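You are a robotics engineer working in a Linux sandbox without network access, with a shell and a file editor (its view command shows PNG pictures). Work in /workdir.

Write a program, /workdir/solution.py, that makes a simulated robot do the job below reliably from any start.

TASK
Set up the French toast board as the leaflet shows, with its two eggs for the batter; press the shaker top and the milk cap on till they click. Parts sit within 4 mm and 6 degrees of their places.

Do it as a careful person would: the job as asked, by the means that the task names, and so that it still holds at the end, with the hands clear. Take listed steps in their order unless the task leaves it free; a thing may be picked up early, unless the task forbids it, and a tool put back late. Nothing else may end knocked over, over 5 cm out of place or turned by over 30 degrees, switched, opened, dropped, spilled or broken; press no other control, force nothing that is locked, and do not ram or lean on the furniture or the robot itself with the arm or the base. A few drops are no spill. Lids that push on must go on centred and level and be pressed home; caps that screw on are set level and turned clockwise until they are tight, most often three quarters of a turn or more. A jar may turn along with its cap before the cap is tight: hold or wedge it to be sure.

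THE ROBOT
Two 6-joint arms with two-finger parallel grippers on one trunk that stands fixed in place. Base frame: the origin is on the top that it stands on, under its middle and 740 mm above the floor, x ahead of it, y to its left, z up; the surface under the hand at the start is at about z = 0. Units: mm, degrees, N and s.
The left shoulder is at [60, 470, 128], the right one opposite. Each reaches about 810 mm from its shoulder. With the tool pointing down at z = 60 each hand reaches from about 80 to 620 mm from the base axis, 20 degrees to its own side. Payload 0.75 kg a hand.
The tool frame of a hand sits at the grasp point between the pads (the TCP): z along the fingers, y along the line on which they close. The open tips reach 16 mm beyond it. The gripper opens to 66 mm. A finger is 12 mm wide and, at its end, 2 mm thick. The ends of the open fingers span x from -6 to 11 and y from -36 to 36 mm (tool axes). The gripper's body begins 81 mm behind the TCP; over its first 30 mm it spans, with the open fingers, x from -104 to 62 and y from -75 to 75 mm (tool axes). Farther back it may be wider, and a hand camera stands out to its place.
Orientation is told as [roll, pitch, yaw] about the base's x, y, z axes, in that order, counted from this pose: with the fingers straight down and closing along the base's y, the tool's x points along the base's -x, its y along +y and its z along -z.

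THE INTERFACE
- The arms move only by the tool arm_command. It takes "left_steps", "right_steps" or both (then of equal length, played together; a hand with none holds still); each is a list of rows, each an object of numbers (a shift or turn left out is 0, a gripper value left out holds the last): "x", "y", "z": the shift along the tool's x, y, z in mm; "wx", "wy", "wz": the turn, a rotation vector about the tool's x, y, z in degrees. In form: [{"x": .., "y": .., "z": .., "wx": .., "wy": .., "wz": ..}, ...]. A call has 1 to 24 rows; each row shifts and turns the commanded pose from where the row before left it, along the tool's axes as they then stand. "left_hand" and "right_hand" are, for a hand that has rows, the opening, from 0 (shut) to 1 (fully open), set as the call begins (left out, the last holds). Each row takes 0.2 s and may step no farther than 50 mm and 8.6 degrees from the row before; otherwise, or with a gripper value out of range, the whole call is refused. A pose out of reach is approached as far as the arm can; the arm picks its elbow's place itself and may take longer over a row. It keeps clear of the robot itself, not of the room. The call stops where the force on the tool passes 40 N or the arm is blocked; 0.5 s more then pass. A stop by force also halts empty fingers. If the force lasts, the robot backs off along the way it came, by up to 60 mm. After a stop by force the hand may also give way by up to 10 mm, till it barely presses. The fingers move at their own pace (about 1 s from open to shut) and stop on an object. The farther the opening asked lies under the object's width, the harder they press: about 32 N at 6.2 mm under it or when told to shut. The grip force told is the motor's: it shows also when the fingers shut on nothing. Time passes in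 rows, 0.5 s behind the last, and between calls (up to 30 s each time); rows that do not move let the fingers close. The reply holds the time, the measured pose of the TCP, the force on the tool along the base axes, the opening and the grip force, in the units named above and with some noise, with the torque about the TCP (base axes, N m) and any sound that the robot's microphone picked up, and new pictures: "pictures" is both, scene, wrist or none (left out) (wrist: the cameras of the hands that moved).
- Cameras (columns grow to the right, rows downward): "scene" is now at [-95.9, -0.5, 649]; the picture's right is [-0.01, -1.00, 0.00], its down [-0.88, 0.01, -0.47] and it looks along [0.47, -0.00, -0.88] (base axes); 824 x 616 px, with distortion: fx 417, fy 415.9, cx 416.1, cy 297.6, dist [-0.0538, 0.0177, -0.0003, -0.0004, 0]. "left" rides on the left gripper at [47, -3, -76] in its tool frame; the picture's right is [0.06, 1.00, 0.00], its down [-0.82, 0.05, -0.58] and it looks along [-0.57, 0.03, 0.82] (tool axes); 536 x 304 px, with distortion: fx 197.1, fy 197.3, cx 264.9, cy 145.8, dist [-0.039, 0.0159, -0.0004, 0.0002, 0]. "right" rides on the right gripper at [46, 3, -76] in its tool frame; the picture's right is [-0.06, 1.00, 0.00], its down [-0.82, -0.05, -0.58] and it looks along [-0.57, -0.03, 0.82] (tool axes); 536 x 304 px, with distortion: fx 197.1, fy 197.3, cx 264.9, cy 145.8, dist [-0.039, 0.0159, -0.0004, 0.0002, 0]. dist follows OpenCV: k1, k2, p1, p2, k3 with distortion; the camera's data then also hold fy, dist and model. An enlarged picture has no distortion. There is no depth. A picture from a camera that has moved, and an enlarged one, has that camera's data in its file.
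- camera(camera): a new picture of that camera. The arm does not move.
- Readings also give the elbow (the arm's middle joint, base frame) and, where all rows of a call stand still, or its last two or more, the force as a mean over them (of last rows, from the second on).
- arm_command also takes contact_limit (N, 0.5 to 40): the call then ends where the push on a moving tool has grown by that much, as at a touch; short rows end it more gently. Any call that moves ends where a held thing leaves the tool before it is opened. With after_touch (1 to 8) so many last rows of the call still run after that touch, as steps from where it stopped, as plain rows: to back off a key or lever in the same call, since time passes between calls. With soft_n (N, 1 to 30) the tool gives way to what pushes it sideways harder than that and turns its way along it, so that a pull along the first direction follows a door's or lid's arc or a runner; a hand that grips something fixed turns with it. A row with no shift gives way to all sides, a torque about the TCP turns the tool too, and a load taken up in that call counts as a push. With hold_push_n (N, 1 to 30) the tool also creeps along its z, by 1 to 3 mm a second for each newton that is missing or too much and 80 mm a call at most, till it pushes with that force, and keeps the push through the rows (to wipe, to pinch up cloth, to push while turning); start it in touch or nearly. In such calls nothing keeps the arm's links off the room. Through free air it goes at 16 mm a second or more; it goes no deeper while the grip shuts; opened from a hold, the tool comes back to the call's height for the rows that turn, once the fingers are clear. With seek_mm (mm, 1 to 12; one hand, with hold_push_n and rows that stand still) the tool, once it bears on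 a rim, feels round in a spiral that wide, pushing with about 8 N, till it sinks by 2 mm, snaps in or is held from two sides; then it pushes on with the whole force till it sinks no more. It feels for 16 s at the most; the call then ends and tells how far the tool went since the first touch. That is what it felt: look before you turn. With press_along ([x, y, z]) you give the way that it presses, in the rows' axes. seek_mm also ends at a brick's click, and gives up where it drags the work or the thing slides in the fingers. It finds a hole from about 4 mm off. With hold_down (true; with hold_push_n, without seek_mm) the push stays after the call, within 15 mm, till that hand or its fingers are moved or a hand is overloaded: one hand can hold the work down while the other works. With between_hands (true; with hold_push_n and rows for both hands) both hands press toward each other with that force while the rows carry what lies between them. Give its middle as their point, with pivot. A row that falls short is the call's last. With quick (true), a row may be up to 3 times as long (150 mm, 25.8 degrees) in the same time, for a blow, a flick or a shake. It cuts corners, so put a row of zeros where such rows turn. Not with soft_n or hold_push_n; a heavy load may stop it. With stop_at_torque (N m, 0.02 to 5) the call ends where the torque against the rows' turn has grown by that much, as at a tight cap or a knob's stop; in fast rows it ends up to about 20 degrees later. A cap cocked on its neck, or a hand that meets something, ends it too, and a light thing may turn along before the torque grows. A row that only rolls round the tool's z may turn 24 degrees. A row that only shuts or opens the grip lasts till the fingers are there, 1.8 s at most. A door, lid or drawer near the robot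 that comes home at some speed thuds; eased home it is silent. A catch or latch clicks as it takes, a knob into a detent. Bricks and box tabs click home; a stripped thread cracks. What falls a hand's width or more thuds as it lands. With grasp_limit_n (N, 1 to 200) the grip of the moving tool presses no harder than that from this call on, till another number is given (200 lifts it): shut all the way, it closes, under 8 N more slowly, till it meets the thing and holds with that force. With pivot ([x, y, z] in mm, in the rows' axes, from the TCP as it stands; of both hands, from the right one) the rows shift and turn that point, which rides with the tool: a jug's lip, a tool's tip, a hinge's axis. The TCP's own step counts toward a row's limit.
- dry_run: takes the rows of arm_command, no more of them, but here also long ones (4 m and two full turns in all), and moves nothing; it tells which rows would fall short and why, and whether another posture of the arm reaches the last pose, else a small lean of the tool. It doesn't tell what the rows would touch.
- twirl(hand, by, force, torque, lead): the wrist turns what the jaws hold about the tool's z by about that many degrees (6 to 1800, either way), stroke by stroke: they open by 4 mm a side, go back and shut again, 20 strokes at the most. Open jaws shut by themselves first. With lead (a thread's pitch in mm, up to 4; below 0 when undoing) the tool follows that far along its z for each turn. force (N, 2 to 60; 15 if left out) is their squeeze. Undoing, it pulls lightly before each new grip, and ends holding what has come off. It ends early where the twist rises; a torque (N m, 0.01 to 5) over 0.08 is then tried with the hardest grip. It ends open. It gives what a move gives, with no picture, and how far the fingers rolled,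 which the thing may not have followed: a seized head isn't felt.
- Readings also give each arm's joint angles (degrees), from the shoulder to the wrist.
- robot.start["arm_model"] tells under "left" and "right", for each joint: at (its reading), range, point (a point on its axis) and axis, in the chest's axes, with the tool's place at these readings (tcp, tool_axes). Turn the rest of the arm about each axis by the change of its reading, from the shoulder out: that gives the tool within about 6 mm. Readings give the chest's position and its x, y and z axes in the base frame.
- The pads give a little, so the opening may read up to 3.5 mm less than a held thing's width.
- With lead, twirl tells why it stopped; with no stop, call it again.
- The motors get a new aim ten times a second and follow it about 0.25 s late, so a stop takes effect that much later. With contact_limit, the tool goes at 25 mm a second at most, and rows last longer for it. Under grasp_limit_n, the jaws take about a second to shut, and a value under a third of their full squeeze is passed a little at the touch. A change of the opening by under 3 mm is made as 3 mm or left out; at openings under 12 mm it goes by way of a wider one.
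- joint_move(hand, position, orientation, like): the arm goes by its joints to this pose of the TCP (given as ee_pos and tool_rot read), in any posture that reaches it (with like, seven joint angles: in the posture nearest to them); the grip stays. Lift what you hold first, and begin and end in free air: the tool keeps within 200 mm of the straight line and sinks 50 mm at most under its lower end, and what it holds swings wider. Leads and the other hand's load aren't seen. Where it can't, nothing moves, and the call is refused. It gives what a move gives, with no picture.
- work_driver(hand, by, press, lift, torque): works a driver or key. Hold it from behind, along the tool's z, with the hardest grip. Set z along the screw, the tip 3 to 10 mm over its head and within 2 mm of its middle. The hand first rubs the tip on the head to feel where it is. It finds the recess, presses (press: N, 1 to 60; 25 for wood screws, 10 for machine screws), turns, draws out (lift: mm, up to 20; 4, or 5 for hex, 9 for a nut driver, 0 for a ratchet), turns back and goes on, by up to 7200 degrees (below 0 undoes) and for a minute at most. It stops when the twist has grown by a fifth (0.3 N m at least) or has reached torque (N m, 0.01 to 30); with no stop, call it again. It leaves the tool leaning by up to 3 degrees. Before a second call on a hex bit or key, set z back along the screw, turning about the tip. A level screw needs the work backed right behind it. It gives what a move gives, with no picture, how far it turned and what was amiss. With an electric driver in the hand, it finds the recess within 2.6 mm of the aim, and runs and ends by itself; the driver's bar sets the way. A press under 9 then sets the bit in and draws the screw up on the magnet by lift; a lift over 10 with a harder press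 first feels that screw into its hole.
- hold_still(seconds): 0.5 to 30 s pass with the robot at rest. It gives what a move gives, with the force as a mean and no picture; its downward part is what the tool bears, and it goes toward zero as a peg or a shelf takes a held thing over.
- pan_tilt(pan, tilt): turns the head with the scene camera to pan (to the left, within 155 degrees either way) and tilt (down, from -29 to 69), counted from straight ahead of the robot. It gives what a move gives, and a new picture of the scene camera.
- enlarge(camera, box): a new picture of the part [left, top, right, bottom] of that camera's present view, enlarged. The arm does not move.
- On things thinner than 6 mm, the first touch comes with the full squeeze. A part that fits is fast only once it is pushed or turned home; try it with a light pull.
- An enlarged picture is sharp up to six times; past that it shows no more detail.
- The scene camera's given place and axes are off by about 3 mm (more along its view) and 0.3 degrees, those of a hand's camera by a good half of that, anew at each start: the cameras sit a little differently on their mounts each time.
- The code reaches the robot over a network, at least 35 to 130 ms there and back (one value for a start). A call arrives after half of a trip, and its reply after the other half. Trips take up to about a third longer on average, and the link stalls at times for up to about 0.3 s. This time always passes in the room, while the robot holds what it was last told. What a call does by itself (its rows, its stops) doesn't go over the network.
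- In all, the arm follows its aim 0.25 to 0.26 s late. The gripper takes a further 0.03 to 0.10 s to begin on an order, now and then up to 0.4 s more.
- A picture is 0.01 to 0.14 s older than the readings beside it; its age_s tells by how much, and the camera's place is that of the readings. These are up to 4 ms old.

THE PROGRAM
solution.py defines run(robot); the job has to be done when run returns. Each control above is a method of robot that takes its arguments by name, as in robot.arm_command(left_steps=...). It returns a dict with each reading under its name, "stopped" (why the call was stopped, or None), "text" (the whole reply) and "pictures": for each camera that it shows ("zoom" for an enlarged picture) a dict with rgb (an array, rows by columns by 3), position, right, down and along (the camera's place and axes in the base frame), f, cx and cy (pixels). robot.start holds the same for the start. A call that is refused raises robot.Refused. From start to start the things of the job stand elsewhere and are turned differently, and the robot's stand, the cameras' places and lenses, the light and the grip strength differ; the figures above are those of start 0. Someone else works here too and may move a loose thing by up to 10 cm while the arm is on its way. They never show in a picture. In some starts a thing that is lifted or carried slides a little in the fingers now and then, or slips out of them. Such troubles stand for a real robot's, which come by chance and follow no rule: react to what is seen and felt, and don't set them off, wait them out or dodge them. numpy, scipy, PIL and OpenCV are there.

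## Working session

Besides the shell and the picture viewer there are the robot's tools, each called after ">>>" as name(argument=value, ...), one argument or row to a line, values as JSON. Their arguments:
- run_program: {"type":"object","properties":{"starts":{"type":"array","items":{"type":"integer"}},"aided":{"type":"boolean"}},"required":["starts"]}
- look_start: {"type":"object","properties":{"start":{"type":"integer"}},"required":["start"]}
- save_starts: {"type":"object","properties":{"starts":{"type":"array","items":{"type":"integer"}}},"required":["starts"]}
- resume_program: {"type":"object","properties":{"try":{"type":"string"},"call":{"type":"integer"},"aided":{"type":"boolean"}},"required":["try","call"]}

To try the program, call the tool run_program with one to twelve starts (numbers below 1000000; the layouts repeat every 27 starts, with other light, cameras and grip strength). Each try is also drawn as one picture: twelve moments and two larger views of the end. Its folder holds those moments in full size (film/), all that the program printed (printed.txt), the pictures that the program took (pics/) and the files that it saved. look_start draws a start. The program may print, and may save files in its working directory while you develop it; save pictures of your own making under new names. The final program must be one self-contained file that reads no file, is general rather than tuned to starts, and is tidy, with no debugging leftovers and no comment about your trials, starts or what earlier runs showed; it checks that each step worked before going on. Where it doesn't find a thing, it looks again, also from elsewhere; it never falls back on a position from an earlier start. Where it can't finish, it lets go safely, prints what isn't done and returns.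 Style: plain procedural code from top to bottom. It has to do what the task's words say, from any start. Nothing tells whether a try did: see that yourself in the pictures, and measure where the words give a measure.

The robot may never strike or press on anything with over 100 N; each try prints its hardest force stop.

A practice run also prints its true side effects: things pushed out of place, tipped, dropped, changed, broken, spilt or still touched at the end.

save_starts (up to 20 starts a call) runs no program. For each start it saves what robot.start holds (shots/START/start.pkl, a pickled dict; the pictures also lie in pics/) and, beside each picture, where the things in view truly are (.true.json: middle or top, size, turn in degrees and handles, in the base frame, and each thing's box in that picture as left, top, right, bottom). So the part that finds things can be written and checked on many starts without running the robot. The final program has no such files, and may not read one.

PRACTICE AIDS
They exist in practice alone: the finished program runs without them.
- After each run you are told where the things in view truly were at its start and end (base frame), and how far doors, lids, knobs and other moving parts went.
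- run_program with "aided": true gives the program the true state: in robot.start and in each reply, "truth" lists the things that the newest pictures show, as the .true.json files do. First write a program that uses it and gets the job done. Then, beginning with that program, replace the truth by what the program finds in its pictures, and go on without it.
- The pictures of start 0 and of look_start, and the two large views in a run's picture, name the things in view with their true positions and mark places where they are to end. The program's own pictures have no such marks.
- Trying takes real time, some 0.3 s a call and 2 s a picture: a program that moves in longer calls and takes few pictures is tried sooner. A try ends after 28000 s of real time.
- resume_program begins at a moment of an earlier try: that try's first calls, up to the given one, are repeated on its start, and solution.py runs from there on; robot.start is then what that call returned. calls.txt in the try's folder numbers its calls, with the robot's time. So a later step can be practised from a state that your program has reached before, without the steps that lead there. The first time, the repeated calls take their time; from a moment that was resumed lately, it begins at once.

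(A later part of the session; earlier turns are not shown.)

View /workdir/dev/a.png

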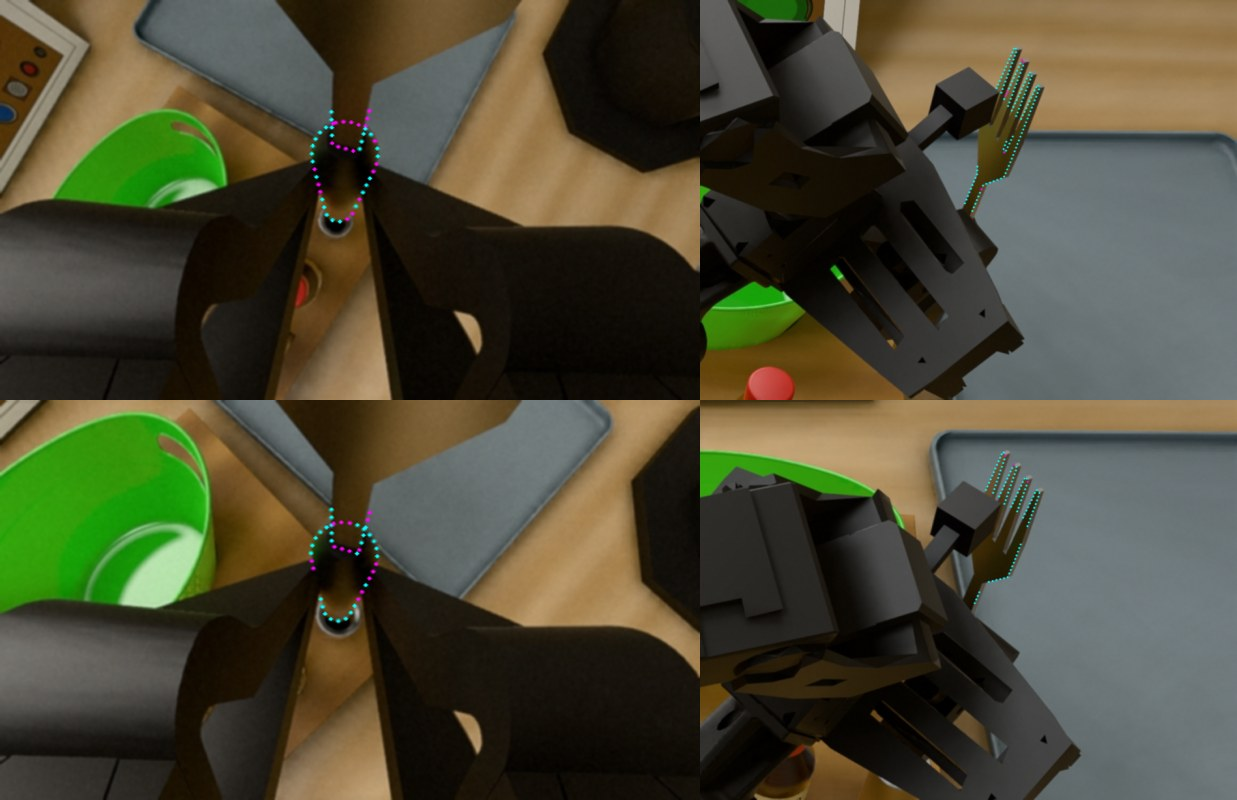

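```bash
cd /workdir/dev; wc -l src/*.py harness.py; cat build.sh; cat src/1_*.py src/2_*.py src/3_*.py
```

```text
   79 src/1_geometry.py
   93 src/2_shapes.py
  170 src/3_vision.py
   86 src/4_kinds.py
  144 src/5_arms.py
  191 src/6_look.py
  195 src/7_plan.py
  307 src/8_act.py
  108 harness.py
 1373 total
#!/bin/bash
cd /workdir/dev
if [ "$1" = final ]; then cat src/[1-9]_*.py > ../solution.py; else cat src/[1-9]_*.py harness.py $2 > ../solution.py; fi
python -c "import ast;ast.parse(open('/workdir/solution.py').read())"
"""Sets up the French toast board with two soft-jointed arms.

Every thing is known by its shape, which is matched to the edges in the pictures. The hand
cameras also tell how far the arms' readings are off. Each step of the leaflet is planned clear of
everything else, carried out by feel, checked with the scene camera and repeated if it failed.
Units are mm, degrees and N; a pose is a 4 x 4 matrix.
"""
from itertools import product
from types import SimpleNamespace as Record

import cv2
import numpy as np
from scipy.spatial import ConvexHull
from scipy.spatial.transform import Rotation


class Setback(Exception):
    """A move did not go as planned."""


# Geometry

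def turn(vector):
    return cv2.Rodrigues(np.radians(np.array(vector, float)))[0]


def turn_of(matrix):
    return Rotation.from_matrix(matrix[:3, :3]).as_rotvec(degrees=True)


def pose(place=(0, 0, 0), rotation=np.eye(3)):
    matrix = np.eye(4)
    matrix[:3, :3], matrix[:3, 3] = rotation, place
    return matrix


def yawed(angle):
    return pose(rotation=turn([0, 0, angle]))


def raised(frame, height):
    return pose([0, 0, height]) @ frame


def inverse(frame):
    return pose(-frame[:3, 3] @ frame[:3, :3], frame[:3, :3].T)


def apply(frame, points):
    return np.asarray(points, float) @ frame[:3, :3].T + frame[:3, 3]


def unit(vectors):
    return vectors / np.maximum(np.linalg.norm(vectors, axis=-1, keepdims=True), 1e-9)


def tilt(axis):
    return np.degrees(np.arccos(np.clip(axis[2], -1, 1)))


def heading(frame):
    return np.degrees(np.arctan2(frame[1, 0], frame[0, 0]))


def motion(twist, pivot):
    """The rigid motion that shifts the pivot by twist[:3] and turns about it by twist[3:]."""
    rotation = turn(twist[3:])
    return pose(pivot - rotation @ pivot + twist[:3], rotation)


def twist_of(change, pivot):
    return np.r_[apply(change, pivot) - pivot, turn_of(change)]


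def between(start, end, shares):
    twist = twist_of(end @ inverse(start), start[:3, 3])
    return [motion(twist * share, start[:3, 3]) @ start for share in shares]


# Shapes, each in its own frame with z up from its foot

def ring(radius, z, at=(0, 0), across=None):
    angles = np.radians(np.arange(0, 360, 6))
    return np.column_stack([at[0] + radius * np.cos(angles),
                            at[1] + (across or radius) * np.sin(angles), z + 0 * angles])


def lathe(*profile, at=(0, 0)):
    return np.vstack([ring(radius, z, at) for radius, z in profile])


def rectangle(a, b, z, at=(0, 0), corner=0):
    angles = np.linspace(0, np.pi / 2, 5 if corner else 1)
    arc = np.column_stack([np.cos(angles), np.sin(angles)]) * corner + [a - corner, b - corner]
    outline = np.vstack([arc, arc[::-1] * [-1, 1], -arc, arc[::-1] * [1, -1]]) + at
    return np.column_stack([outline, np.full(len(outline), z)])


def box(xs, ys, zs):
    return np.array(list(product(xs, ys, zs)), float)


def labels(radius, half_angle, low, high):
    angles = np.radians(np.linspace(-half_angle, half_angle, 17))
    arc = radius * np.column_stack([np.sin(angles), np.cos(angles), 0 * angles])
    outline = np.vstack([arc + [0, 0, low], arc[::-1] + [0, 0, high]])
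    return [outline, outline * [-1, -1, 1]]


def shape(hulls=(), lines=(), blocks=(), hollow=False):
    """Hulls are convex solids whose outline shows, blocks only take up room, lines are edges."""
    solids = []
    for points in blocks if hollow else [*hulls, *blocks]:
        planes = np.unique(ConvexHull(points).equations.round(4), axis=0)
        middle = points.mean(0)
        solids.append(Record(points=points, planes=planes, middle=middle,
                             radius=np.linalg.norm(points - middle, axis=1).max()))
    return Record(hulls=hulls, lines=lines, solids=solids,
                  points=np.vstack([*hulls, *lines, *blocks]))


BOARD_TOP, HOLE_FLOOR, ROW = 30.3, 16, -68
OVALS, EGG_HOLES = [(-95, 45), (95, 45)], [(-165, ROW), (-100, ROW)]
MILK_HOLE, SQUARE_HOLE, VANILLA_HOLE, TUBE = (-22, ROW), (54, ROW), (118, ROW), (172.2, ROW)
TUBE_TOP = 72
TUB_FOOT = ring(52.3, 3.3, across=38.5)
TUB_RIM = ring(82.2, 66.3 + 11.5 * ring(1, 0)[:, 0] ** 2, across=53.7)
FORK_HEAD = np.array([(0, y, z) for y, z in [
    (2.9, 91), (2.9, 118), (11.7, 132), (11.7, 140), (10.2, 176), (8.5, 176), (7, 140),
    (5.5, 140), (4, 176), (2.3, 176), (0.7, 140)]], float)
FORK_OUTLINE = np.vstack([FORK_HEAD, FORK_HEAD[::-1] * [1, -1, 1]])
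SHAKER_LABEL = box((20.8,), (-18, 18), (18.5, 47.9))[[0, 1, 3, 2]]

BOARD = shape(
    lines=[rectangle(200, 110, BOARD_TOP), rectangle(22, 22, BOARD_TOP, SQUARE_HOLE),
           *(ring(59.2, BOARD_TOP, at, 43.8) for at in OVALS),
           *(ring(21.3, BOARD_TOP, at) for at in EGG_HOLES),
           ring(27.5, BOARD_TOP, MILK_HOLE), ring(18.2, BOARD_TOP, VANILLA_HOLE),
           ring(12.2, TUBE_TOP, TUBE), ring(8.6, TUBE_TOP - 1.8, TUBE)],
    blocks=[box((-200, 200), (-110, 110), (0, BOARD_TOP)),
            lathe((12.2, BOARD_TOP), (12.2, TUBE_TOP - 4), at=TUBE)])
TRAY = shape(
    [np.vstack([rectangle(104.3, 154.3, z, corner=12) for z in (0.5, 11)])], hollow=True,
    blocks=[box((-100, 100), (-150, 150), (0, 4)),
            *(box((s * 99.5, s * 103.5), (-148, 148), (0, 11.4)) for s in (1, -1)),
            *(box((-98, 98), (s * 149.5, s * 153.5), (0, 11.4)) for s in (1, -1))])
TUB = shape([np.vstack([ring(49.3, 0, across=35.5), TUB_FOOT, TUB_RIM])], [TUB_RIM])
EGG = shape([lathe(*((22 * np.sin(a) * (1 + 0.104 * np.cos(a)), 28.5 * (1 - np.cos(a)))
                     for a in np.linspace(0.05, np.pi - 0.05, 21)))])
MILK = shape([lathe((22.5, 0), (26, 3.5), (26, 66.2), (21.4, 78), (16, 92.6)),
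              lathe((16, 92.6), (16, 103.4)), lathe((17.5, 103.4), (17.5, 109.2), (16, 110.7))],
             labels(26, 60, 24.3, 56))
SHAKER = shape([np.vstack([rectangle(17, 17, 0), rectangle(20.8, 20.8, 3.8, corner=3.8),
                           rectangle(20.8, 20.8, 63.6, corner=3.8), rectangle(17, 17, 67.4)]),
                lathe((16.9, 67.4), (16.9, 78.5), (16, 79.4))],
               [ring(14.6, 79.4), *(apply(yawed(a), SHAKER_LABEL) for a in range(0, 360, 90))])
VANILLA = shape([lathe((14.4, 0), (17.1, 2.7), (17.1, 56), (14.2, 62), (10.9, 66), (9, 69.4)),
                 lathe((10.9, 74.2), (10.9, 88.3), (10.2, 89))], labels(17.1, 61, 20.2, 45.7))
CAP = shape([lathe((20.5, 0), (20.5, 12.2))], [ring(20.5, 12.2)])
TOP = shape([lathe((19.7, 0), (19.7, 16.4))], [ring(19.7, 16.4)])
FORK = shape([lathe((4.9, 0), (7.3, 2.8), (7.3, 87.4), (5.3, 91.3))], [FORK_OUTLINE])


def fingers(gap):
    finger = np.vstack([box((-5, 9), (0, 3), (16.5,)), box((-22, 30), (0, 38), (-62, -81))])
    return [(finger + [0, gap / 2, 0]) * [1, side, 1] for side in (1, -1)]


GRIPPER_BODY = [box((-26, 26), (-75, 75), (-111, -81)), box((-104, -26), (-23, 23), (-165, -81)),
                box((26, 62), (-16, 16), (-111, -78)), box((-32, 32), (-38, 38), (-225, -111))]


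# Matching shapes to pictures. A body is a pair of a shape and its pose.

def make_view(picture, correction):
    axes = np.column_stack([picture[key] for key in ("right", "down", "along")])
    frame = correction @ pose(picture["position"], Rotation.from_matrix(axes).as_matrix())
    image = cv2.GaussianBlur(picture["rgb"].astype(np.float32) + 25, (0, 0), 0.8)
    slope = (cv2.Sobel(image, -1, 1, 0) + 1j * cv2.Sobel(image, -1, 0, 1)) / (8 * image)
    grain = (slope ** 2).sum(2) / ((np.abs(slope) ** 2).sum(2) + 0.04 ** 2)
    return Record(frame=frame, image=image, size=np.array(image.shape[1::-1]), f=picture["f"],
                  centre=np.array([picture["cx"], picture["cy"]]),
                  grain=np.dstack([grain.real, grain.imag]).astype(np.float32))


def project(view, points):
    local = (points - view.frame[:3, 3]) @ view.frame[:3, :3]
    return view.centre + view.f * local[..., :2] / np.maximum(local[..., 2:], 1)


def in_picture(view, pixels, margin=3):
    return ((pixels > margin) & (pixels < view.size - 1 - margin)).all(-1)


def sample(image, pixels):
    spots = pixels.reshape(-1, *pixels.shape[-2:]).astype(np.float32)
    values = cv2.remap(image, spots, None, cv2.INTER_LINEAR, borderMode=cv2.BORDER_REPLICATE)
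    return values.reshape(pixels.shape[:-1] + image.shape[2:])


def hidden(points, eye, bodies):
    covered = np.zeros(len(points), bool)
    for form, frame in bodies:
        local, origin = apply(inverse(frame), points), apply(inverse(frame), eye)
        rays = unit(local - origin)
        for solid in form.solids:
            miss = np.linalg.norm(np.cross(solid.middle - origin, rays), axis=1)
            near = np.flatnonzero((miss < solid.radius) & ~covered)
            normals, offsets = solid.planes[:, :3], solid.planes[:, 3] + 0.5
            at_point, at_eye = local[near] @ normals.T + offsets, normals @ origin + offsets
            cut = at_point / (at_point - at_eye + 1e-9)
            enters = np.where(at_point > at_eye, cut, 0).max(1, initial=0)
            covered[near] = enters < np.where(at_point > at_eye, 1, cut).min(1, initial=1)
    return covered


def edge_points(view, bodies, others=(), spacing=5):
    """Points on the edges of the bodies that the view shows, and the edges' normals in it."""
    eye, loops = view.frame[:3, 3], []
    for form, frame in bodies:
        loops += [apply(frame, line) for line in form.lines]
        for hull in form.hulls:
            points = apply(frame, hull)
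            ahead = unit(points.mean(0) - eye)
            side = unit(np.cross(ahead, [0.3, 0.5, 0.8]))
            flat = (points - eye) @ np.column_stack([side, np.cross(ahead, side)])
            flat *= 1000 / np.maximum((points - eye) @ ahead, 1)[:, None]
            loops.append(points[cv2.convexHull(flat.astype(np.float32), returnPoints=False)[:, 0]])
    starts = np.vstack(loops)
    spans = np.vstack([np.roll(loop, -1, 0) for loop in loops]) - starts
    counts = (np.linalg.norm(spans, axis=1) / 3).astype(int) + 1
    steps = np.repeat(spans / counts[:, None], counts, 0)
    starts = np.repeat(starts, counts, 0) + steps * np.concatenate([*map(np.arange, counts)])[:, None]
    begin, end = project(view, starts), project(view, starts + steps)
    lengths = np.linalg.norm(end - begin, axis=1) * in_picture(view, begin)
    lengths *= (starts - eye) @ view.frame[:3, 2] > 45
    run = np.cumsum(lengths)
    marks = np.arange(spacing / 2, run[-1], spacing)
    k = np.searchsorted(run, marks)
    points = starts[k] + steps[k] * (1 - (run[k] - marks) / lengths[k])[:, None]
    shown = in_picture(view, project(view, points)) & ~hidden(points, eye, [*bodies, *others])
    return points[shown], unit(end - begin)[k][shown, ::-1] * [1, -1]


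def edge_offsets(view, pixels, normals, reach):
    """How far along each normal the likeliest edge of the picture lies, and its contrast."""
    offsets = np.arange(-reach - 1.5, reach + 1.6, 0.5)
    along = np.arange(-2, 3)[:, None, None] * (normals[:, ::-1] * [1, -1])[:, None, None]
    grid = pixels[:, None, None] + along + offsets[:, None] * normals[:, None, None]
    profile = sample(view.image, grid).mean(1)
    profile /= profile.mean(1, keepdims=True)
    slope, offsets = np.linalg.norm(profile[:, 2:] - profile[:, :-2], axis=2), offsets[2:-2]
    before, peak, after = slope[:, :-2], slope[:, 1:-1], slope[:, 2:]
    worth = (peak >= before) * (peak > after) * np.sqrt(peak) * np.exp(-(offsets / reach) ** 2)
    best = np.arange(len(pixels)), worth.argmax(1)
    before, peak, after = before[best], peak[best], after[best]
    fine = 0.25 * (before - after) / np.minimum(before - 2 * peak + after, -1e-9)
    return offsets[best[1]] + fine * (worth[best] > 0), peak * (worth[best] > 0)


def alignment(grain, pixels, normals):
    """How well the picture's edges at these pixels run across these normals, from -1 to 1."""
    doubled = np.column_stack([normals[:, 0] ** 2 - normals[:, 1] ** 2, 2 * normals.prod(1)])
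    return (sample(grain, pixels) * doubled).sum(-1)


def agreement(views, bodies, others):
    """The alignment at each point of the bodies' edges in the views."""
    scores = [np.zeros(0)]
    for view in views:
        points, normals = edge_points(view, bodies, others, 3)
        if len(points):
            scores.append(alignment(view.grain, project(view, points), normals))
    return np.concatenate(scores)


def pixel_rates(view, points, pivot):
    pixels = project(view, points)
    rates = [project(view, apply(motion(twist, pivot), points)) - pixels for twist in np.eye(6) / 100]
    return pixels, 100 * np.stack(rates, -1)


def rough_match(views, bodies, others, pivot, spread):
    """Tries random motions, ever finer, and gives the one that lays most edges onto edges."""
    sights = []
    for view in views:
        points, normals = edge_points(view, bodies, others)
        if len(points) >= 10:
            few = slice(None, None, len(points) // 150 + 1)
            pixels, rates = pixel_rates(view, points[few], pivot)
            sights.append((view, pixels, normals[few], rates @ spread))
    size = spread.shape[1]
    if not sights:
        return np.zeros(size)
    rates = np.concatenate([sight[3] for sight in sights])
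    gains, modes = np.linalg.eigh(np.einsum("nai,naj->ij", rates, rates) / len(rates))
    random = np.random.default_rng(0)
    trials = 1.3 * random.normal(size=(5000, size)) * np.linspace(0, 1, 5000)[:, None] ** 0.2
    for blur in np.geomspace(max(np.sqrt(gains.sum()) / 5, 1.2), 1.2, 4):
        grains = [cv2.GaussianBlur(sight[0].grain, (0, 0), blur) for sight in sights]
        for _ in range(3):
            score = sum(alignment(grain, pixels + np.einsum("nai,mi->mna", rates, trials), normals).sum(1)
                        for grain, (_, pixels, normals, rates) in zip(grains, sights))
            best = trials[np.argsort(-score * np.exp(-0.01 * (trials ** 2).sum(1)))[:50]]
            strides = np.minimum(0.5 * blur / np.sqrt(np.abs(gains) + 1e-9), 0.4)
            trials = np.vstack([best, np.repeat(best, 16, 0) + random.normal(size=(800, size)) * strides @ modes.T])
    return best[0]


def match(views, bodies, others, pivot, spread):
    """Moves the bodies together till their edges fit the views.

    The motion is the twist spread @ amounts about the pivot, with amounts about 1 in size. Gives
    that motion, the amounts, their covariance, and the share of the edge points that were found,
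    in which all directions of edges count alike.
    """
    amounts = rough_match(views, bodies, others, pivot, spread)
    for reach in (5, 3, 2, 2):
        change = motion(spread @ amounts, pivot)
        parts = []
        for view in views:
            points, normals = edge_points(view, [(form, change @ frame) for form, frame in bodies], others)
            if len(points) >= 10:
                pixels, rates = pixel_rates(view, points, apply(change, pivot))
                parts.append((np.einsum("na,nai->ni", normals, rates) @ spread,
                              *edge_offsets(view, pixels, normals, reach), alignment(view.grain, pixels, normals),
                              1 / (15 + (np.abs(normals @ normals.T) > 0.95).sum(1))))
        if not parts:
            return Record(change=np.eye(4), share=0, count=0)
        rates, offsets, contrast, aligned, rarity = map(np.concatenate, zip(*parts))
        step = np.zeros(len(amounts))
        for _ in range(4):
            misfit = (offsets - rates @ step) / (reach / 3.5)
            weights = 0.25 * contrast ** 2 / (contrast ** 2 + 0.04 ** 2) / (1 + misfit ** 2) ** 2
            information = rates.T @ (rates * weights[:, None]) + np.eye(len(amounts))
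            step = np.linalg.solve(information, rates.T @ (weights * offsets) - amounts)
        amounts = amounts + step
    found = (np.abs(offsets - rates @ step) < 1.2) & (aligned > 0.1)
    return Record(change=motion(spread @ amounts, pivot), amounts=amounts,
                  covariance=np.linalg.inv(information), share=np.average(found, weights=rarity), count=len(found))
```

```bash
cd /workdir/dev; cat src/4_*.py src/5_*.py src/6_*.py
```

```text
# The kinds of things, and the ways a hand can hold them

DOWN = np.diag([-1.0, 1.0, -1.0])

# Bounds on log(red / green), log(blue / green) and log(green), less those of the table
WOOD = [(-0.1, 0.3), (-0.55, 0.15), (-0.6, 0.4)]
SLATE = [(-0.48, -0.13), (0.12, 0.5), (-1.1, -0.05)]
GREEN = [(-9, -0.5), (-9, -0.1), (-9, 9)]
RED = [(0.6, 9), (-9, 9), (-9, 9)]
BLUE = [(-9, -0.55), (0.55, 9), (-9, 9)]
BROWN = [(0.2, 0.7), (-0.8, 0), (-1.6, -0.2)]
WHITE = [(-0.28, 0.02), (0.03, 0.36), (-0.45, 9)]
BLACK = [(-0.4, 0.2), (-0.1, 0.5), (-9, -0.6)]
STEEL = [(-0.3, 0.03), (0.04, 0.38), (-1.1, 0.9)]


def grips_at(site, slants, below):
    """Tool poses that close along the site's y, with the fingertips this far along its z."""
    grips = []
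    for slant, roll in product(slants, (0, 180)):
        angle = np.radians(abs(slant))
        pad = [2, 0, 16.5 - (below - 7 * np.sin(angle)) / np.cos(angle)]
        grips.append(site @ pose(rotation=turn([0, slant, 0]) @ turn([0, 0, roll])) @ inverse(pose(pad)))
    return grips


def round_grips(height, below, slants=(0, 12, 22, 32, 42, 54)):
    return [grip for angle in range(0, 360, 15)
            for grip in grips_at(pose([0, 0, height], turn([0, 0, angle]) @ DOWN), slants, below)]


def side_grips(height, below, slants, step=15):
    """Grips from the side of an upright thing, leaning toward its head."""
    return [grip for angle in range(0, 360, step)
            for grip in grips_at(pose([0, 0, height], turn([0, 0, angle]) @ turn([0, 90, 0])), slants, below)]


def rim_grips():
    grips = []
    for k in (*range(7, 24, 2), *range(37, 54, 2)):
        across = unit(np.cross(TUB_RIM[k + 1] - TUB_RIM[k - 1], TUB_RIM[k] - TUB_FOOT[k]))
        down = unit(across * across[2] - [0, 0, 1])
        site = pose(TUB_RIM[k] + 12 * down, np.column_stack([np.cross(across, down), across, down]))
        grips += grips_at(site, (-45, -30, -15, 0, 15, 30, 45), 11)
    return grips


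def axis(*heights):
    return box((-2, 2), (-2, 2), heights)


def kind(form, colours, period, holds=(), squeeze=200, spins=True, rests=((0, 0),), falls=()):
    """Colours are pairs of a colour and points that show it; the middle of the first is the mark.
    The thing looks the same after a turn by its period (0: any turn), and spins if it fits its place
    at any turn. Holds are pairs of a width and grips, the best first. Rests are pairs of a tilt and a
    height over the ground at which it is laid out, falls further tilts that it may have after a slip."""
    return Record(form=form, colours=colours, mark=colours[0][1].mean(0), period=period, holds=holds,
                  squeeze=squeeze, spins=spins, rests=rests, falls=falls)


def resting(sort, lean, yaw):
    """The pose, so tilted and turned, with the mark over the origin and the lowest point at z = 0."""
    frame = pose(rotation=turn([0, 0, yaw]) @ turn([0, lean, 0])) @ pose(-sort.mark)
    return raised(frame, -apply(frame, sort.form.points)[:, 2].min())


AROUND_TRAY = np.vstack([box((-116, 116), (-120, 0, 120), (0,)), box((-70, 0, 70), (-166, 166), (0,))])
KINDS = {
    "board": kind(BOARD, [(WOOD, axis(30))], 360),
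    "tray": kind(TRAY, [(SLATE, box((-85, 0, 85), range(-135, 136, 54), (4,))), (WOOD, AROUND_TRAY)], 180),
    "tub": kind(TUB, [(GREEN, ring(50, 35, across=32)[::5])], 180, [(2, rim_grips())], spins=False),
    "vanilla": kind(VANILLA, [(RED, axis(80, 86))], 180, [(22, round_grips(82, 10))]),
    "cap": kind(CAP, [(BLUE, ring(12, 8)[::10])], 0, [(41, round_grips(10, 8)), (41, round_grips(11, 2.3))]),
    "shaker": kind(SHAKER, [(BROWN, axis(62, 72, 78))], 90, [(34, round_grips(76, 6.5))], spins=False),
    "milk": kind(MILK, [(WHITE, axis(75, 90, 105))], 180, [(35, round_grips(106, 12))]),
    "egg": kind(EGG, [(WHITE, ring(8, 32)[::10])], 0, [(44, round_grips(26, 8.5))], squeeze=9,
                falls=(25, 50, 75, 100, 125)),
    "fork": kind(FORK, [(BLACK, axis(9, 27, 45, 63, 81)), (WHITE, box((0,), (-1, 1), (105, 120, 128, 135)))], 180,
                 [(2.5, [grip for angle in (90, 270) for grip in grips_at(pose([0, 0, 166], turn([0, 0, angle]) @ DOWN),
                                                                          (0, 12, 22, 32), 12)]),
                  *((14.6, side_grips(56, below, (52, 45, 38, 28, 15))) for below in (8.5, 5.8))],
                 rests=((90, 6.7), (90, 0))),
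    "top": kind(TOP, [(STEEL, ring(12, 14)[::10])], 0, [(39.4, round_grips(12, 8.5)), (39.4, round_grips(14, 4.5))]),
}


# The arms. Joints are waist, shoulder, elbow, forearm roll, wrist pitch and wrist roll.

LIMITS = np.array([[-170, 170], [-95, 66], [14, 165], [-165, 165], [12, 120], [-168, 168]])
DEAD_BAND = np.array([0.19, 0.36, 0.28, 0.08, 0.08, 0.24])
STIFFNESS = np.array([43, 265, 227, 10, 37, 10]) * 1000.0  # N mm per radian
# Spread of the joints' offsets, the arm's stand and the camera's mount, and its growth per look
ERROR_SPREAD = np.array([1.5, 0.8, 0.8, 3, 2, 2, 4, 4, 1, 0.1, 0.1, 0.4, 1.2, 1.2, 1.2, 0.2, 0.2, 0.2])
ERROR_DRIFT = np.array([0.05, 0.08, 0.08, 0.1, 0.1, 0.1, 0.4, 0.4, 0.4, *[0] * 9])
STAND = shape(blocks=[lathe((112, 0), (112, 24)), lathe((68, 0), (68, 165))])
UPPER_ARM = shape(blocks=[box((-22, 22), (-30, 30), (120, 320)), box((-22, 85), (-35, 35), (275, 325))])
FOREARM = shape(blocks=[box((-25, 25), (-30, 30), (0, 320))])


def make_arm(name, side, park):
    return Record(name=name, side=side, shoulder=np.array([60, 470 * side, 128]), park=pose(park, DOWN),
                  errors=np.zeros(18), covariance=np.diag(ERROR_SPREAD ** 2), way=np.zeros(6),
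                  sag=np.array([0, -0.7, -0.6, 0, 0, 0]), held=None)


def links(arm, joints):
    """The frames of upper arm, forearm and tool at these joint readings."""
    upper = pose(arm.shoulder, turn([0, 0, -arm.side * joints[0]]) @ turn([0, joints[1], 0]))
    fore = upper @ pose([59.55, 0, 300], turn([0, joints[2], 0]))
    wrist = turn([0, 0, -arm.side * joints[3]]) @ turn([0, joints[4], 0]) @ turn([0, 0, -arm.side * joints[5]])
    return upper, fore, fore @ pose([0, 0, 300], wrist) @ pose([0, 0, 199.7])


def solve(arm, tool):
    """The joint readings at which the tool reads as this pose, or the nearest to it."""
    x, y, z = tool[:3, 3] - 199.7 * tool[:3, 2] - arm.shoulder
    bend = np.arccos(np.clip((x * x + y * y + z * z - 305.85 ** 2 - 300 ** 2) / (600 * 305.85), -1, 1))
    lean = np.arctan2(np.hypot(x, y), z) - np.arctan2(300 * np.sin(bend), 305.85 + 300 * np.cos(bend))
    waist, lean, bend = np.degrees([np.arctan2(y, x), lean, bend])
    wrist = (turn([0, 0, waist]) @ turn([0, lean + bend, 0])).T @ tool[:3, :3]
    forearm, roll = np.degrees(np.arctan2([wrist[1, 2], wrist[2, 1]], [wrist[0, 2], -wrist[2, 0]]))
    return np.array([-arm.side * waist, lean - 11.23, bend + 11.23,
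                     -arm.side * forearm, tilt(wrist[:, 2]), -arm.side * roll])


def true_tool(arm, joints, errors):
    return motion(errors[6:12], arm.shoulder) @ links(arm, joints + errors[:6])[2]


def tool_pose(arm):
    return true_tool(arm, arm.joints, arm.errors)


def joints_for(arm, tool):
    """The joint readings at which the tool truly has this pose."""
    return solve(arm, inverse(motion(arm.errors[6:12], arm.shoulder)) @ tool) - arm.errors[:6]


def camera_correction(arm, errors):
    mount = motion(errors[12:], np.array([47, 0, -76]))
    return true_tool(arm, arm.joints, errors) @ mount @ inverse(links(arm, arm.joints)[2])


def arm_bodies(arm):
    upper, fore, _ = links(arm, arm.joints + arm.errors[:6])
    return [(STAND, pose(arm.shoulder * [1, 1, 0])), (UPPER_ARM, upper), (FOREARM, fore),
            (shape(blocks=fingers(arm.gap) + GRIPPER_BODY), tool_pose(arm))]


def read(job, reply):
    for arm in job.arms:
        rotation = Rotation.from_euler("xyz", reply[f"{arm.name}_tool_rot"], degrees=True).as_matrix()
        arm.joints = solve(arm, pose(reply[f"{arm.name}_ee_pos"], rotation @ DOWN))
        arm.gap = reply[f"{arm.name}_finger_gap"]
    job.clicks += any(sound in str(reply.get("heard")) for sound in ("click", "snap"))
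    return reply


def aim_for(arm, joints, before):
    """The command that brings the joints here, allowing for their sag and friction."""
    arm.way = np.where(np.abs(joints - before) > 0.02, np.sign(joints - before), arm.way)
    return joints + arm.sag + DEAD_BAND * arm.way


def arrive(job, arm, aim, reply, gain=1):
    """Takes in the reply to a move, and this share of the miss as sag."""
    read(job, reply)
    arm.aim = arm.joints + arm.sag if reply["stopped"] else aim
    if arm.held is not None and ("left the tool" in str(reply["stopped"]) or arm.gap < arm.least_gap):
        arm.held = None
        raise Setback(f"the {arm.name} hand has lost its hold")
    if reply["stopped"]:
        raise Setback(f"the {arm.name} arm was stopped: {reply['stopped']}")
    arm.sag = arm.sag + gain * (aim - arm.joints - DEAD_BAND * arm.way - arm.sag)
    return reply


def swing(job, arm, joints):
    """Goes by the joints."""
    aim = aim_for(arm, joints, arm.joints)
    tool = links(arm, aim)[2]
    angles = Rotation.from_matrix(tool[:3, :3] @ DOWN).as_euler("xyz", degrees=True)
    arrive(job, arm, aim, job.robot.joint_move(hand=arm.name, position=tool[:3, 3].tolist(),
                                               orientation=angles.tolist(), like=np.insert(aim, 2, 0).tolist()))


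def follow(job, arm, path, gain=1, **options):
    """Leads the tool through these true poses."""
    for first in range(0, len(path), 20):
        rows, before, command = [], arm.joints, links(arm, arm.aim)[2]
        for tool in path[first:first + 20]:
            joints = joints_for(arm, tool)
            aim = aim_for(arm, joints, before)
            step = twist_of(inverse(command) @ links(arm, aim)[2], np.zeros(3))
            rows.append(dict(zip(("x", "y", "z", "wx", "wy", "wz"), step.tolist())))
            before, command = joints, links(arm, aim)[2]
        reply = arrive(job, arm, aim, job.robot.arm_command(**{f"{arm.name}_steps": rows}, **options), gain)
    return reply


def eased(steps):
    return (1 - np.cos(np.linspace(0, np.pi, int(steps) + 3)[1:])) / 2


def straight(start, end, stride=18):
    twist = twist_of(end @ inverse(start), start[:3, 3])
    return between(start, end, eased(max(np.linalg.norm(twist[:3]) / stride, np.linalg.norm(twist[3:]) / 3.5)))


def glide(job, arm, tool, stride=18, **options):
    return follow(job, arm, straight(tool_pose(arm), tool, stride), **options)


def settle(job, arm, tool, tolerance):
    for _ in range(6):
        miss = twist_of(tool @ inverse(tool_pose(arm)), tool[:3, 3])
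        if np.linalg.norm(miss[:3]) < tolerance and np.linalg.norm(miss[3:]) < 1:
            return
        follow(job, arm, between(tool_pose(arm), tool, (0.5, 1)), 0.6)


def park(job, arm):
    swing(job, arm, joints_for(arm, arm.park))


def set_fingers(job, arm, gap, squeeze=200):
    return read(job, job.robot.arm_command(**{f"{arm.name}_steps": [{}] * 7, f"{arm.name}_hand": gap / 66},
                                           grasp_limit_n=squeeze))


# Finding things. A thing whose place isn't known has the pose None.

REGIONS = [box((40, 600), ys, (0, 60)) for ys in ((100, 620), (-320, 320), (-620, -100))]


def body(thing):
    return thing.kind.form, thing.pose


def known_bodies(job, but=None):
    return [body(thing) for thing in job.things if thing.pose is not None and thing is not but]


def robot_bodies(job):
    return [part for arm in job.arms for part in arm_bodies(arm)]


def scene_view(job, points):
    """An enlarged view of the scene camera that takes in these points."""
    whole = job.whole
    local = (points - whole["position"]) @ np.column_stack([whole["right"], whole["down"], whole["along"]])
    flat = local[:, :2] / local[:, 2:]
    flat *= 1 + whole["dist"][0] * (flat ** 2).sum(1, keepdims=True)
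    pixels, size = flat * whole["f"] + [whole["cx"], whole["cy"]], np.array(whole["rgb"].shape[1::-1])
    half = size * np.clip(((np.ptp(pixels, axis=0) + 24) / size).max(), 1 / 6, 1) / 2
    middle = np.clip((pixels.min(0) + pixels.max(0)) / 2, half, size - half)
    reply = job.robot.enlarge(camera="scene", box=[int(x) for x in (*middle - half, *middle + half)])
    return make_view(reply["pictures"]["zoom"], job.level)


def close_view(job, thing, frame):
    return scene_view(job, apply(frame, thing.kind.form.points))


def hand_view(job, arm, but=None):
    """The view of the hand's camera. Where it sees the known things corrects the arm's errors."""
    read(job, job.robot.hold_still(seconds=0.5))
    picture = job.robot.enlarge(camera=arm.name, box=[48, 0, 488, 250])["pictures"]["zoom"]
    correction, pivot = camera_correction(arm, arm.errors), tool_pose(arm)[:3, 3]
    view = make_view(picture, correction)
    rates = np.column_stack([twist_of(correction @ inverse(camera_correction(arm, arm.errors + nudge)), pivot)
                             for nudge in np.eye(18) / 100]) * 100
    root = np.linalg.cholesky(arm.covariance + np.diag(ERROR_DRIFT ** 2))
    others = arm_bodies(arm)[3:]
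    if arm.held is not None or but is not None and but.pose is not None:
        others.append((but.kind.form, but.pose if arm.held is None else tool_pose(arm) @ arm.held))
    fit = match([view], known_bodies(job, but), others, pivot, rates @ root)
    if fit.share > 0.5 and fit.count > 40:
        arm.errors = arm.errors + root @ fit.amounts
        arm.covariance = root @ fit.covariance @ root.T
        view.frame = camera_correction(arm, arm.errors) @ inverse(correction) @ view.frame
    return view


def fit_thing(job, thing, guess, views, shift, lift, lean, spin):
    """The pose that fits the views, within about these mm and degrees of the guess, and how well."""
    fit = match(views, [(thing.kind.form, guess)], known_bodies(job, thing) + robot_bodies(job),
                apply(guess, thing.kind.mark), np.diag([shift, shift, lift, lean, lean, spin]))
    return Record(pose=fit.change @ guess, share=fit.share * (fit.count >= 20))


def best_turned(job, thing, frame, views):
    others = known_bodies(job, thing) + robot_bodies(job)
    return max((frame @ yawed(angle) for angle in range(0, thing.kind.period or 1, 3)),
               key=lambda turned: agreement(views, [(thing.kind.form, turned)], others).sum())


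def table_tone(views):
    grid = box(range(80, 520, 10), range(-560, 560, 10), (0,))
    colours = np.vstack([sample(view.image, project(view, grid))[in_picture(view, project(view, grid))]
                         for view in views])
    reddest = colours[:, 0] > np.percentile(colours[:, 0], 60)
    return np.log(np.median(colours[reddest], axis=0) - 10)


def has_colour(values, table, colour):
    tone = (np.log(values - 10) - table) @ np.array([[1, 0, 0], [-1, -1, 1], [0, 1, 0]])
    low, high = np.transpose(colour)
    return ((tone > low) & (tone < high)).all(-1)


def colour_shares(view, table, sort, frame, shifts):
    """For each shift of a thing from this pose, the share of its colours that the view shows."""
    return np.mean([has_colour(sample(view.image, project(view, apply(frame, points) + shifts[:, None])),
                               table, colour).mean(1) for colour, points in sort.colours], axis=0)


def free_spots(job, sort, step):
    """Points of a grid on the table, the trays and the board, where a thing of this kind may be."""
    grid = box(np.arange(-20, 640, step), np.arange(-640, 640, step), (0,))
    ground = relief([body(thing) for thing in job.things if thing.pose is not None and not thing.kind.holds])
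    if not sort.holds:
        return grid[height_at(cv2.dilate(ground, np.ones((50, 50))), grid) == 0]
    grid[:, 2] = height_at(ground, grid)
    return grid[height_at(relief(known_bodies(job)), grid) <= grid[:, 2]]


def guesses(job, sort, rests, view, table):
    """Poses at which the view shows the colours and outline of this kind, each with its score."""
    eye, size = view.frame[:3, 3], np.ptp(sort.form.points, axis=0).max()
    step, turn_step = (3, 1000 / size if size > 150 else 15) if sort.holds else (8, 3)
    stride = step * view.f / (1.15 * eye[2])
    coloured = has_colour(view.image, table, sort.colours[0][0]).astype(np.float32)
    coloured = cv2.blur(coloured, (int((4 if sort.holds else 20) * stride) + 1,) * 2)
    grain = cv2.GaussianBlur(view.grain, (0, 0), stride / 2.5)
    grid, found = free_spots(job, sort, step), []
    for lean, foot in rests:
        rise = foot + apply(resting(sort, lean, 0), sort.mark)[2]
        spots = grid + [0, 0, rise]
        pixels = project(view, spots)
        columns, rows = np.clip(pixels.round().astype(int), 0, view.size - 1).T
        spots = spots[in_picture(view, pixels, 5 * stride) & (coloured[rows, columns] > 0.2)]
        spots = spots[~hidden(spots, eye, known_bodies(job) + robot_bodies(job))]
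        patches = spots[:, :2] // (40 * step) @ [1000, 1]
        for patch in np.unique(patches):
            group = spots[patches == patch]
            middle, trials = group.mean(0), []
            for yaw in np.arange(0, 360 if lean % 180 else sort.period or 1, turn_step):
                frame = pose(middle + [0, 0, foot - rise]) @ resting(sort, lean, yaw)
                shares = colour_shares(view, table, sort, frame, group - middle)
                shifts, shares = (group - middle)[shares > 0.4], shares[shares > 0.4]
                points, normals = edge_points(view, [(sort.form, frame)], (), 2 * stride) if len(shifts) else ((), ())
                if len(points) >= 10:
                    scores = alignment(grain, project(view, points + shifts[:, None]), normals).sum(1)
                    scores = scores / (len(points) + 5) + shares / 2
                    trials.append((scores.max(), pose(shifts[scores.argmax()]) @ frame))
            found += sorted(trials, key=lambda trial: -trial[0])[:1]
    return found


def search(job, thing, views, from_scene):
    """Looks for the thing in the views, and checks the likeliest places more closely."""
    sort, table = thing.kind, table_tone(views)
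    rests = [*sort.rests, *((lean, 0) for lean in sort.falls if thing.lean > 1)]
    found = [guess for view in views for guess in guesses(job, sort, rests, view, table)]
    best, tried = 0.55 if sort.holds or not from_scene else 0.35, []
    for _, guess in sorted(found, key=lambda guess: -guess[0]):
        if best > 0.85 - 0.04 * len(tried) or len(tried) == 7:
            break
        if any((np.abs(guess - other)[:3] < [0.3, 0.3, 0.3, 5]).all() for other in tried):
            continue
        tried.append(guess)
        close = [close_view(job, thing, guess), *thing.glimpses] if from_scene else views
        lift, spin = (1.5 + thing.lean / 3, 6) if sort.holds else (0.3, 1.5)
        fit = fit_thing(job, thing, guess, close, 4, lift, thing.lean, spin)
        if sort.holds and fit.share > 0.4:
            fit = fit_thing(job, thing, best_turned(job, thing, fit.pose, close), close, 2, lift, thing.lean, 3)
        shown, whole = (len(agreement(close, [(sort.form, fit.pose)], others))
                        for others in (known_bodies(job, thing) + robot_bodies(job), ()))
        worth = fit.share + (colour_shares(close[0], table, sort, fit.pose, np.zeros((1, 3)))[0] - 0.8) / 3
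        if shown > 0.4 * whole and worth > best:
            best, thing.pose = worth, fit.pose


def level_by_board(job, views):
    """Corrects the scene camera so that the board lies flat on the table."""
    board = job.board
    seen = fit_thing(job, board, board.pose, [close_view(job, board, board.pose)], 3, 3, 0.4, 1).pose
    board.pose = pose([*seen[:2, 3], 0]) @ yawed(heading(seen))
    job.level = board.pose @ inverse(seen) @ job.level
    for view in views:
        view.frame = board.pose @ inverse(seen) @ view.frame


def has_moved(job, thing, views):
    scores = agreement(views, [body(thing)], known_bodies(job, thing) + robot_bodies(job))
    return len(scores) > 20 and scores.mean() < 0.15


def survey(job):
    """Checks with the scene camera that all things are where they were, and finds those that aren't."""
    views = [scene_view(job, region) for region in REGIONS]
    doubtful = [(thing, thing.pose) for thing in job.things if thing.pose is None or has_moved(job, thing, views)]
    for thing, _ in doubtful:
        thing.pose = None
    for thing, before in doubtful:
        for guess in (before, seat_pose(thing) if thing.tried else None):
            if thing.pose is None and guess is not None:
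                fit = fit_thing(job, thing, guess, [close_view(job, thing, guess), *thing.glimpses], 4, 1, 1, 4)
                thing.pose = fit.pose if fit.share > 0.7 else None
        if thing.pose is None:
            search(job, thing, views, True)
        thing.glimpses = []
        if thing is job.board and thing.pose is not None:
            level_by_board(job, views)


def seat_pose(thing):
    return None if thing.base.pose is None else thing.base.pose @ thing.seat
```

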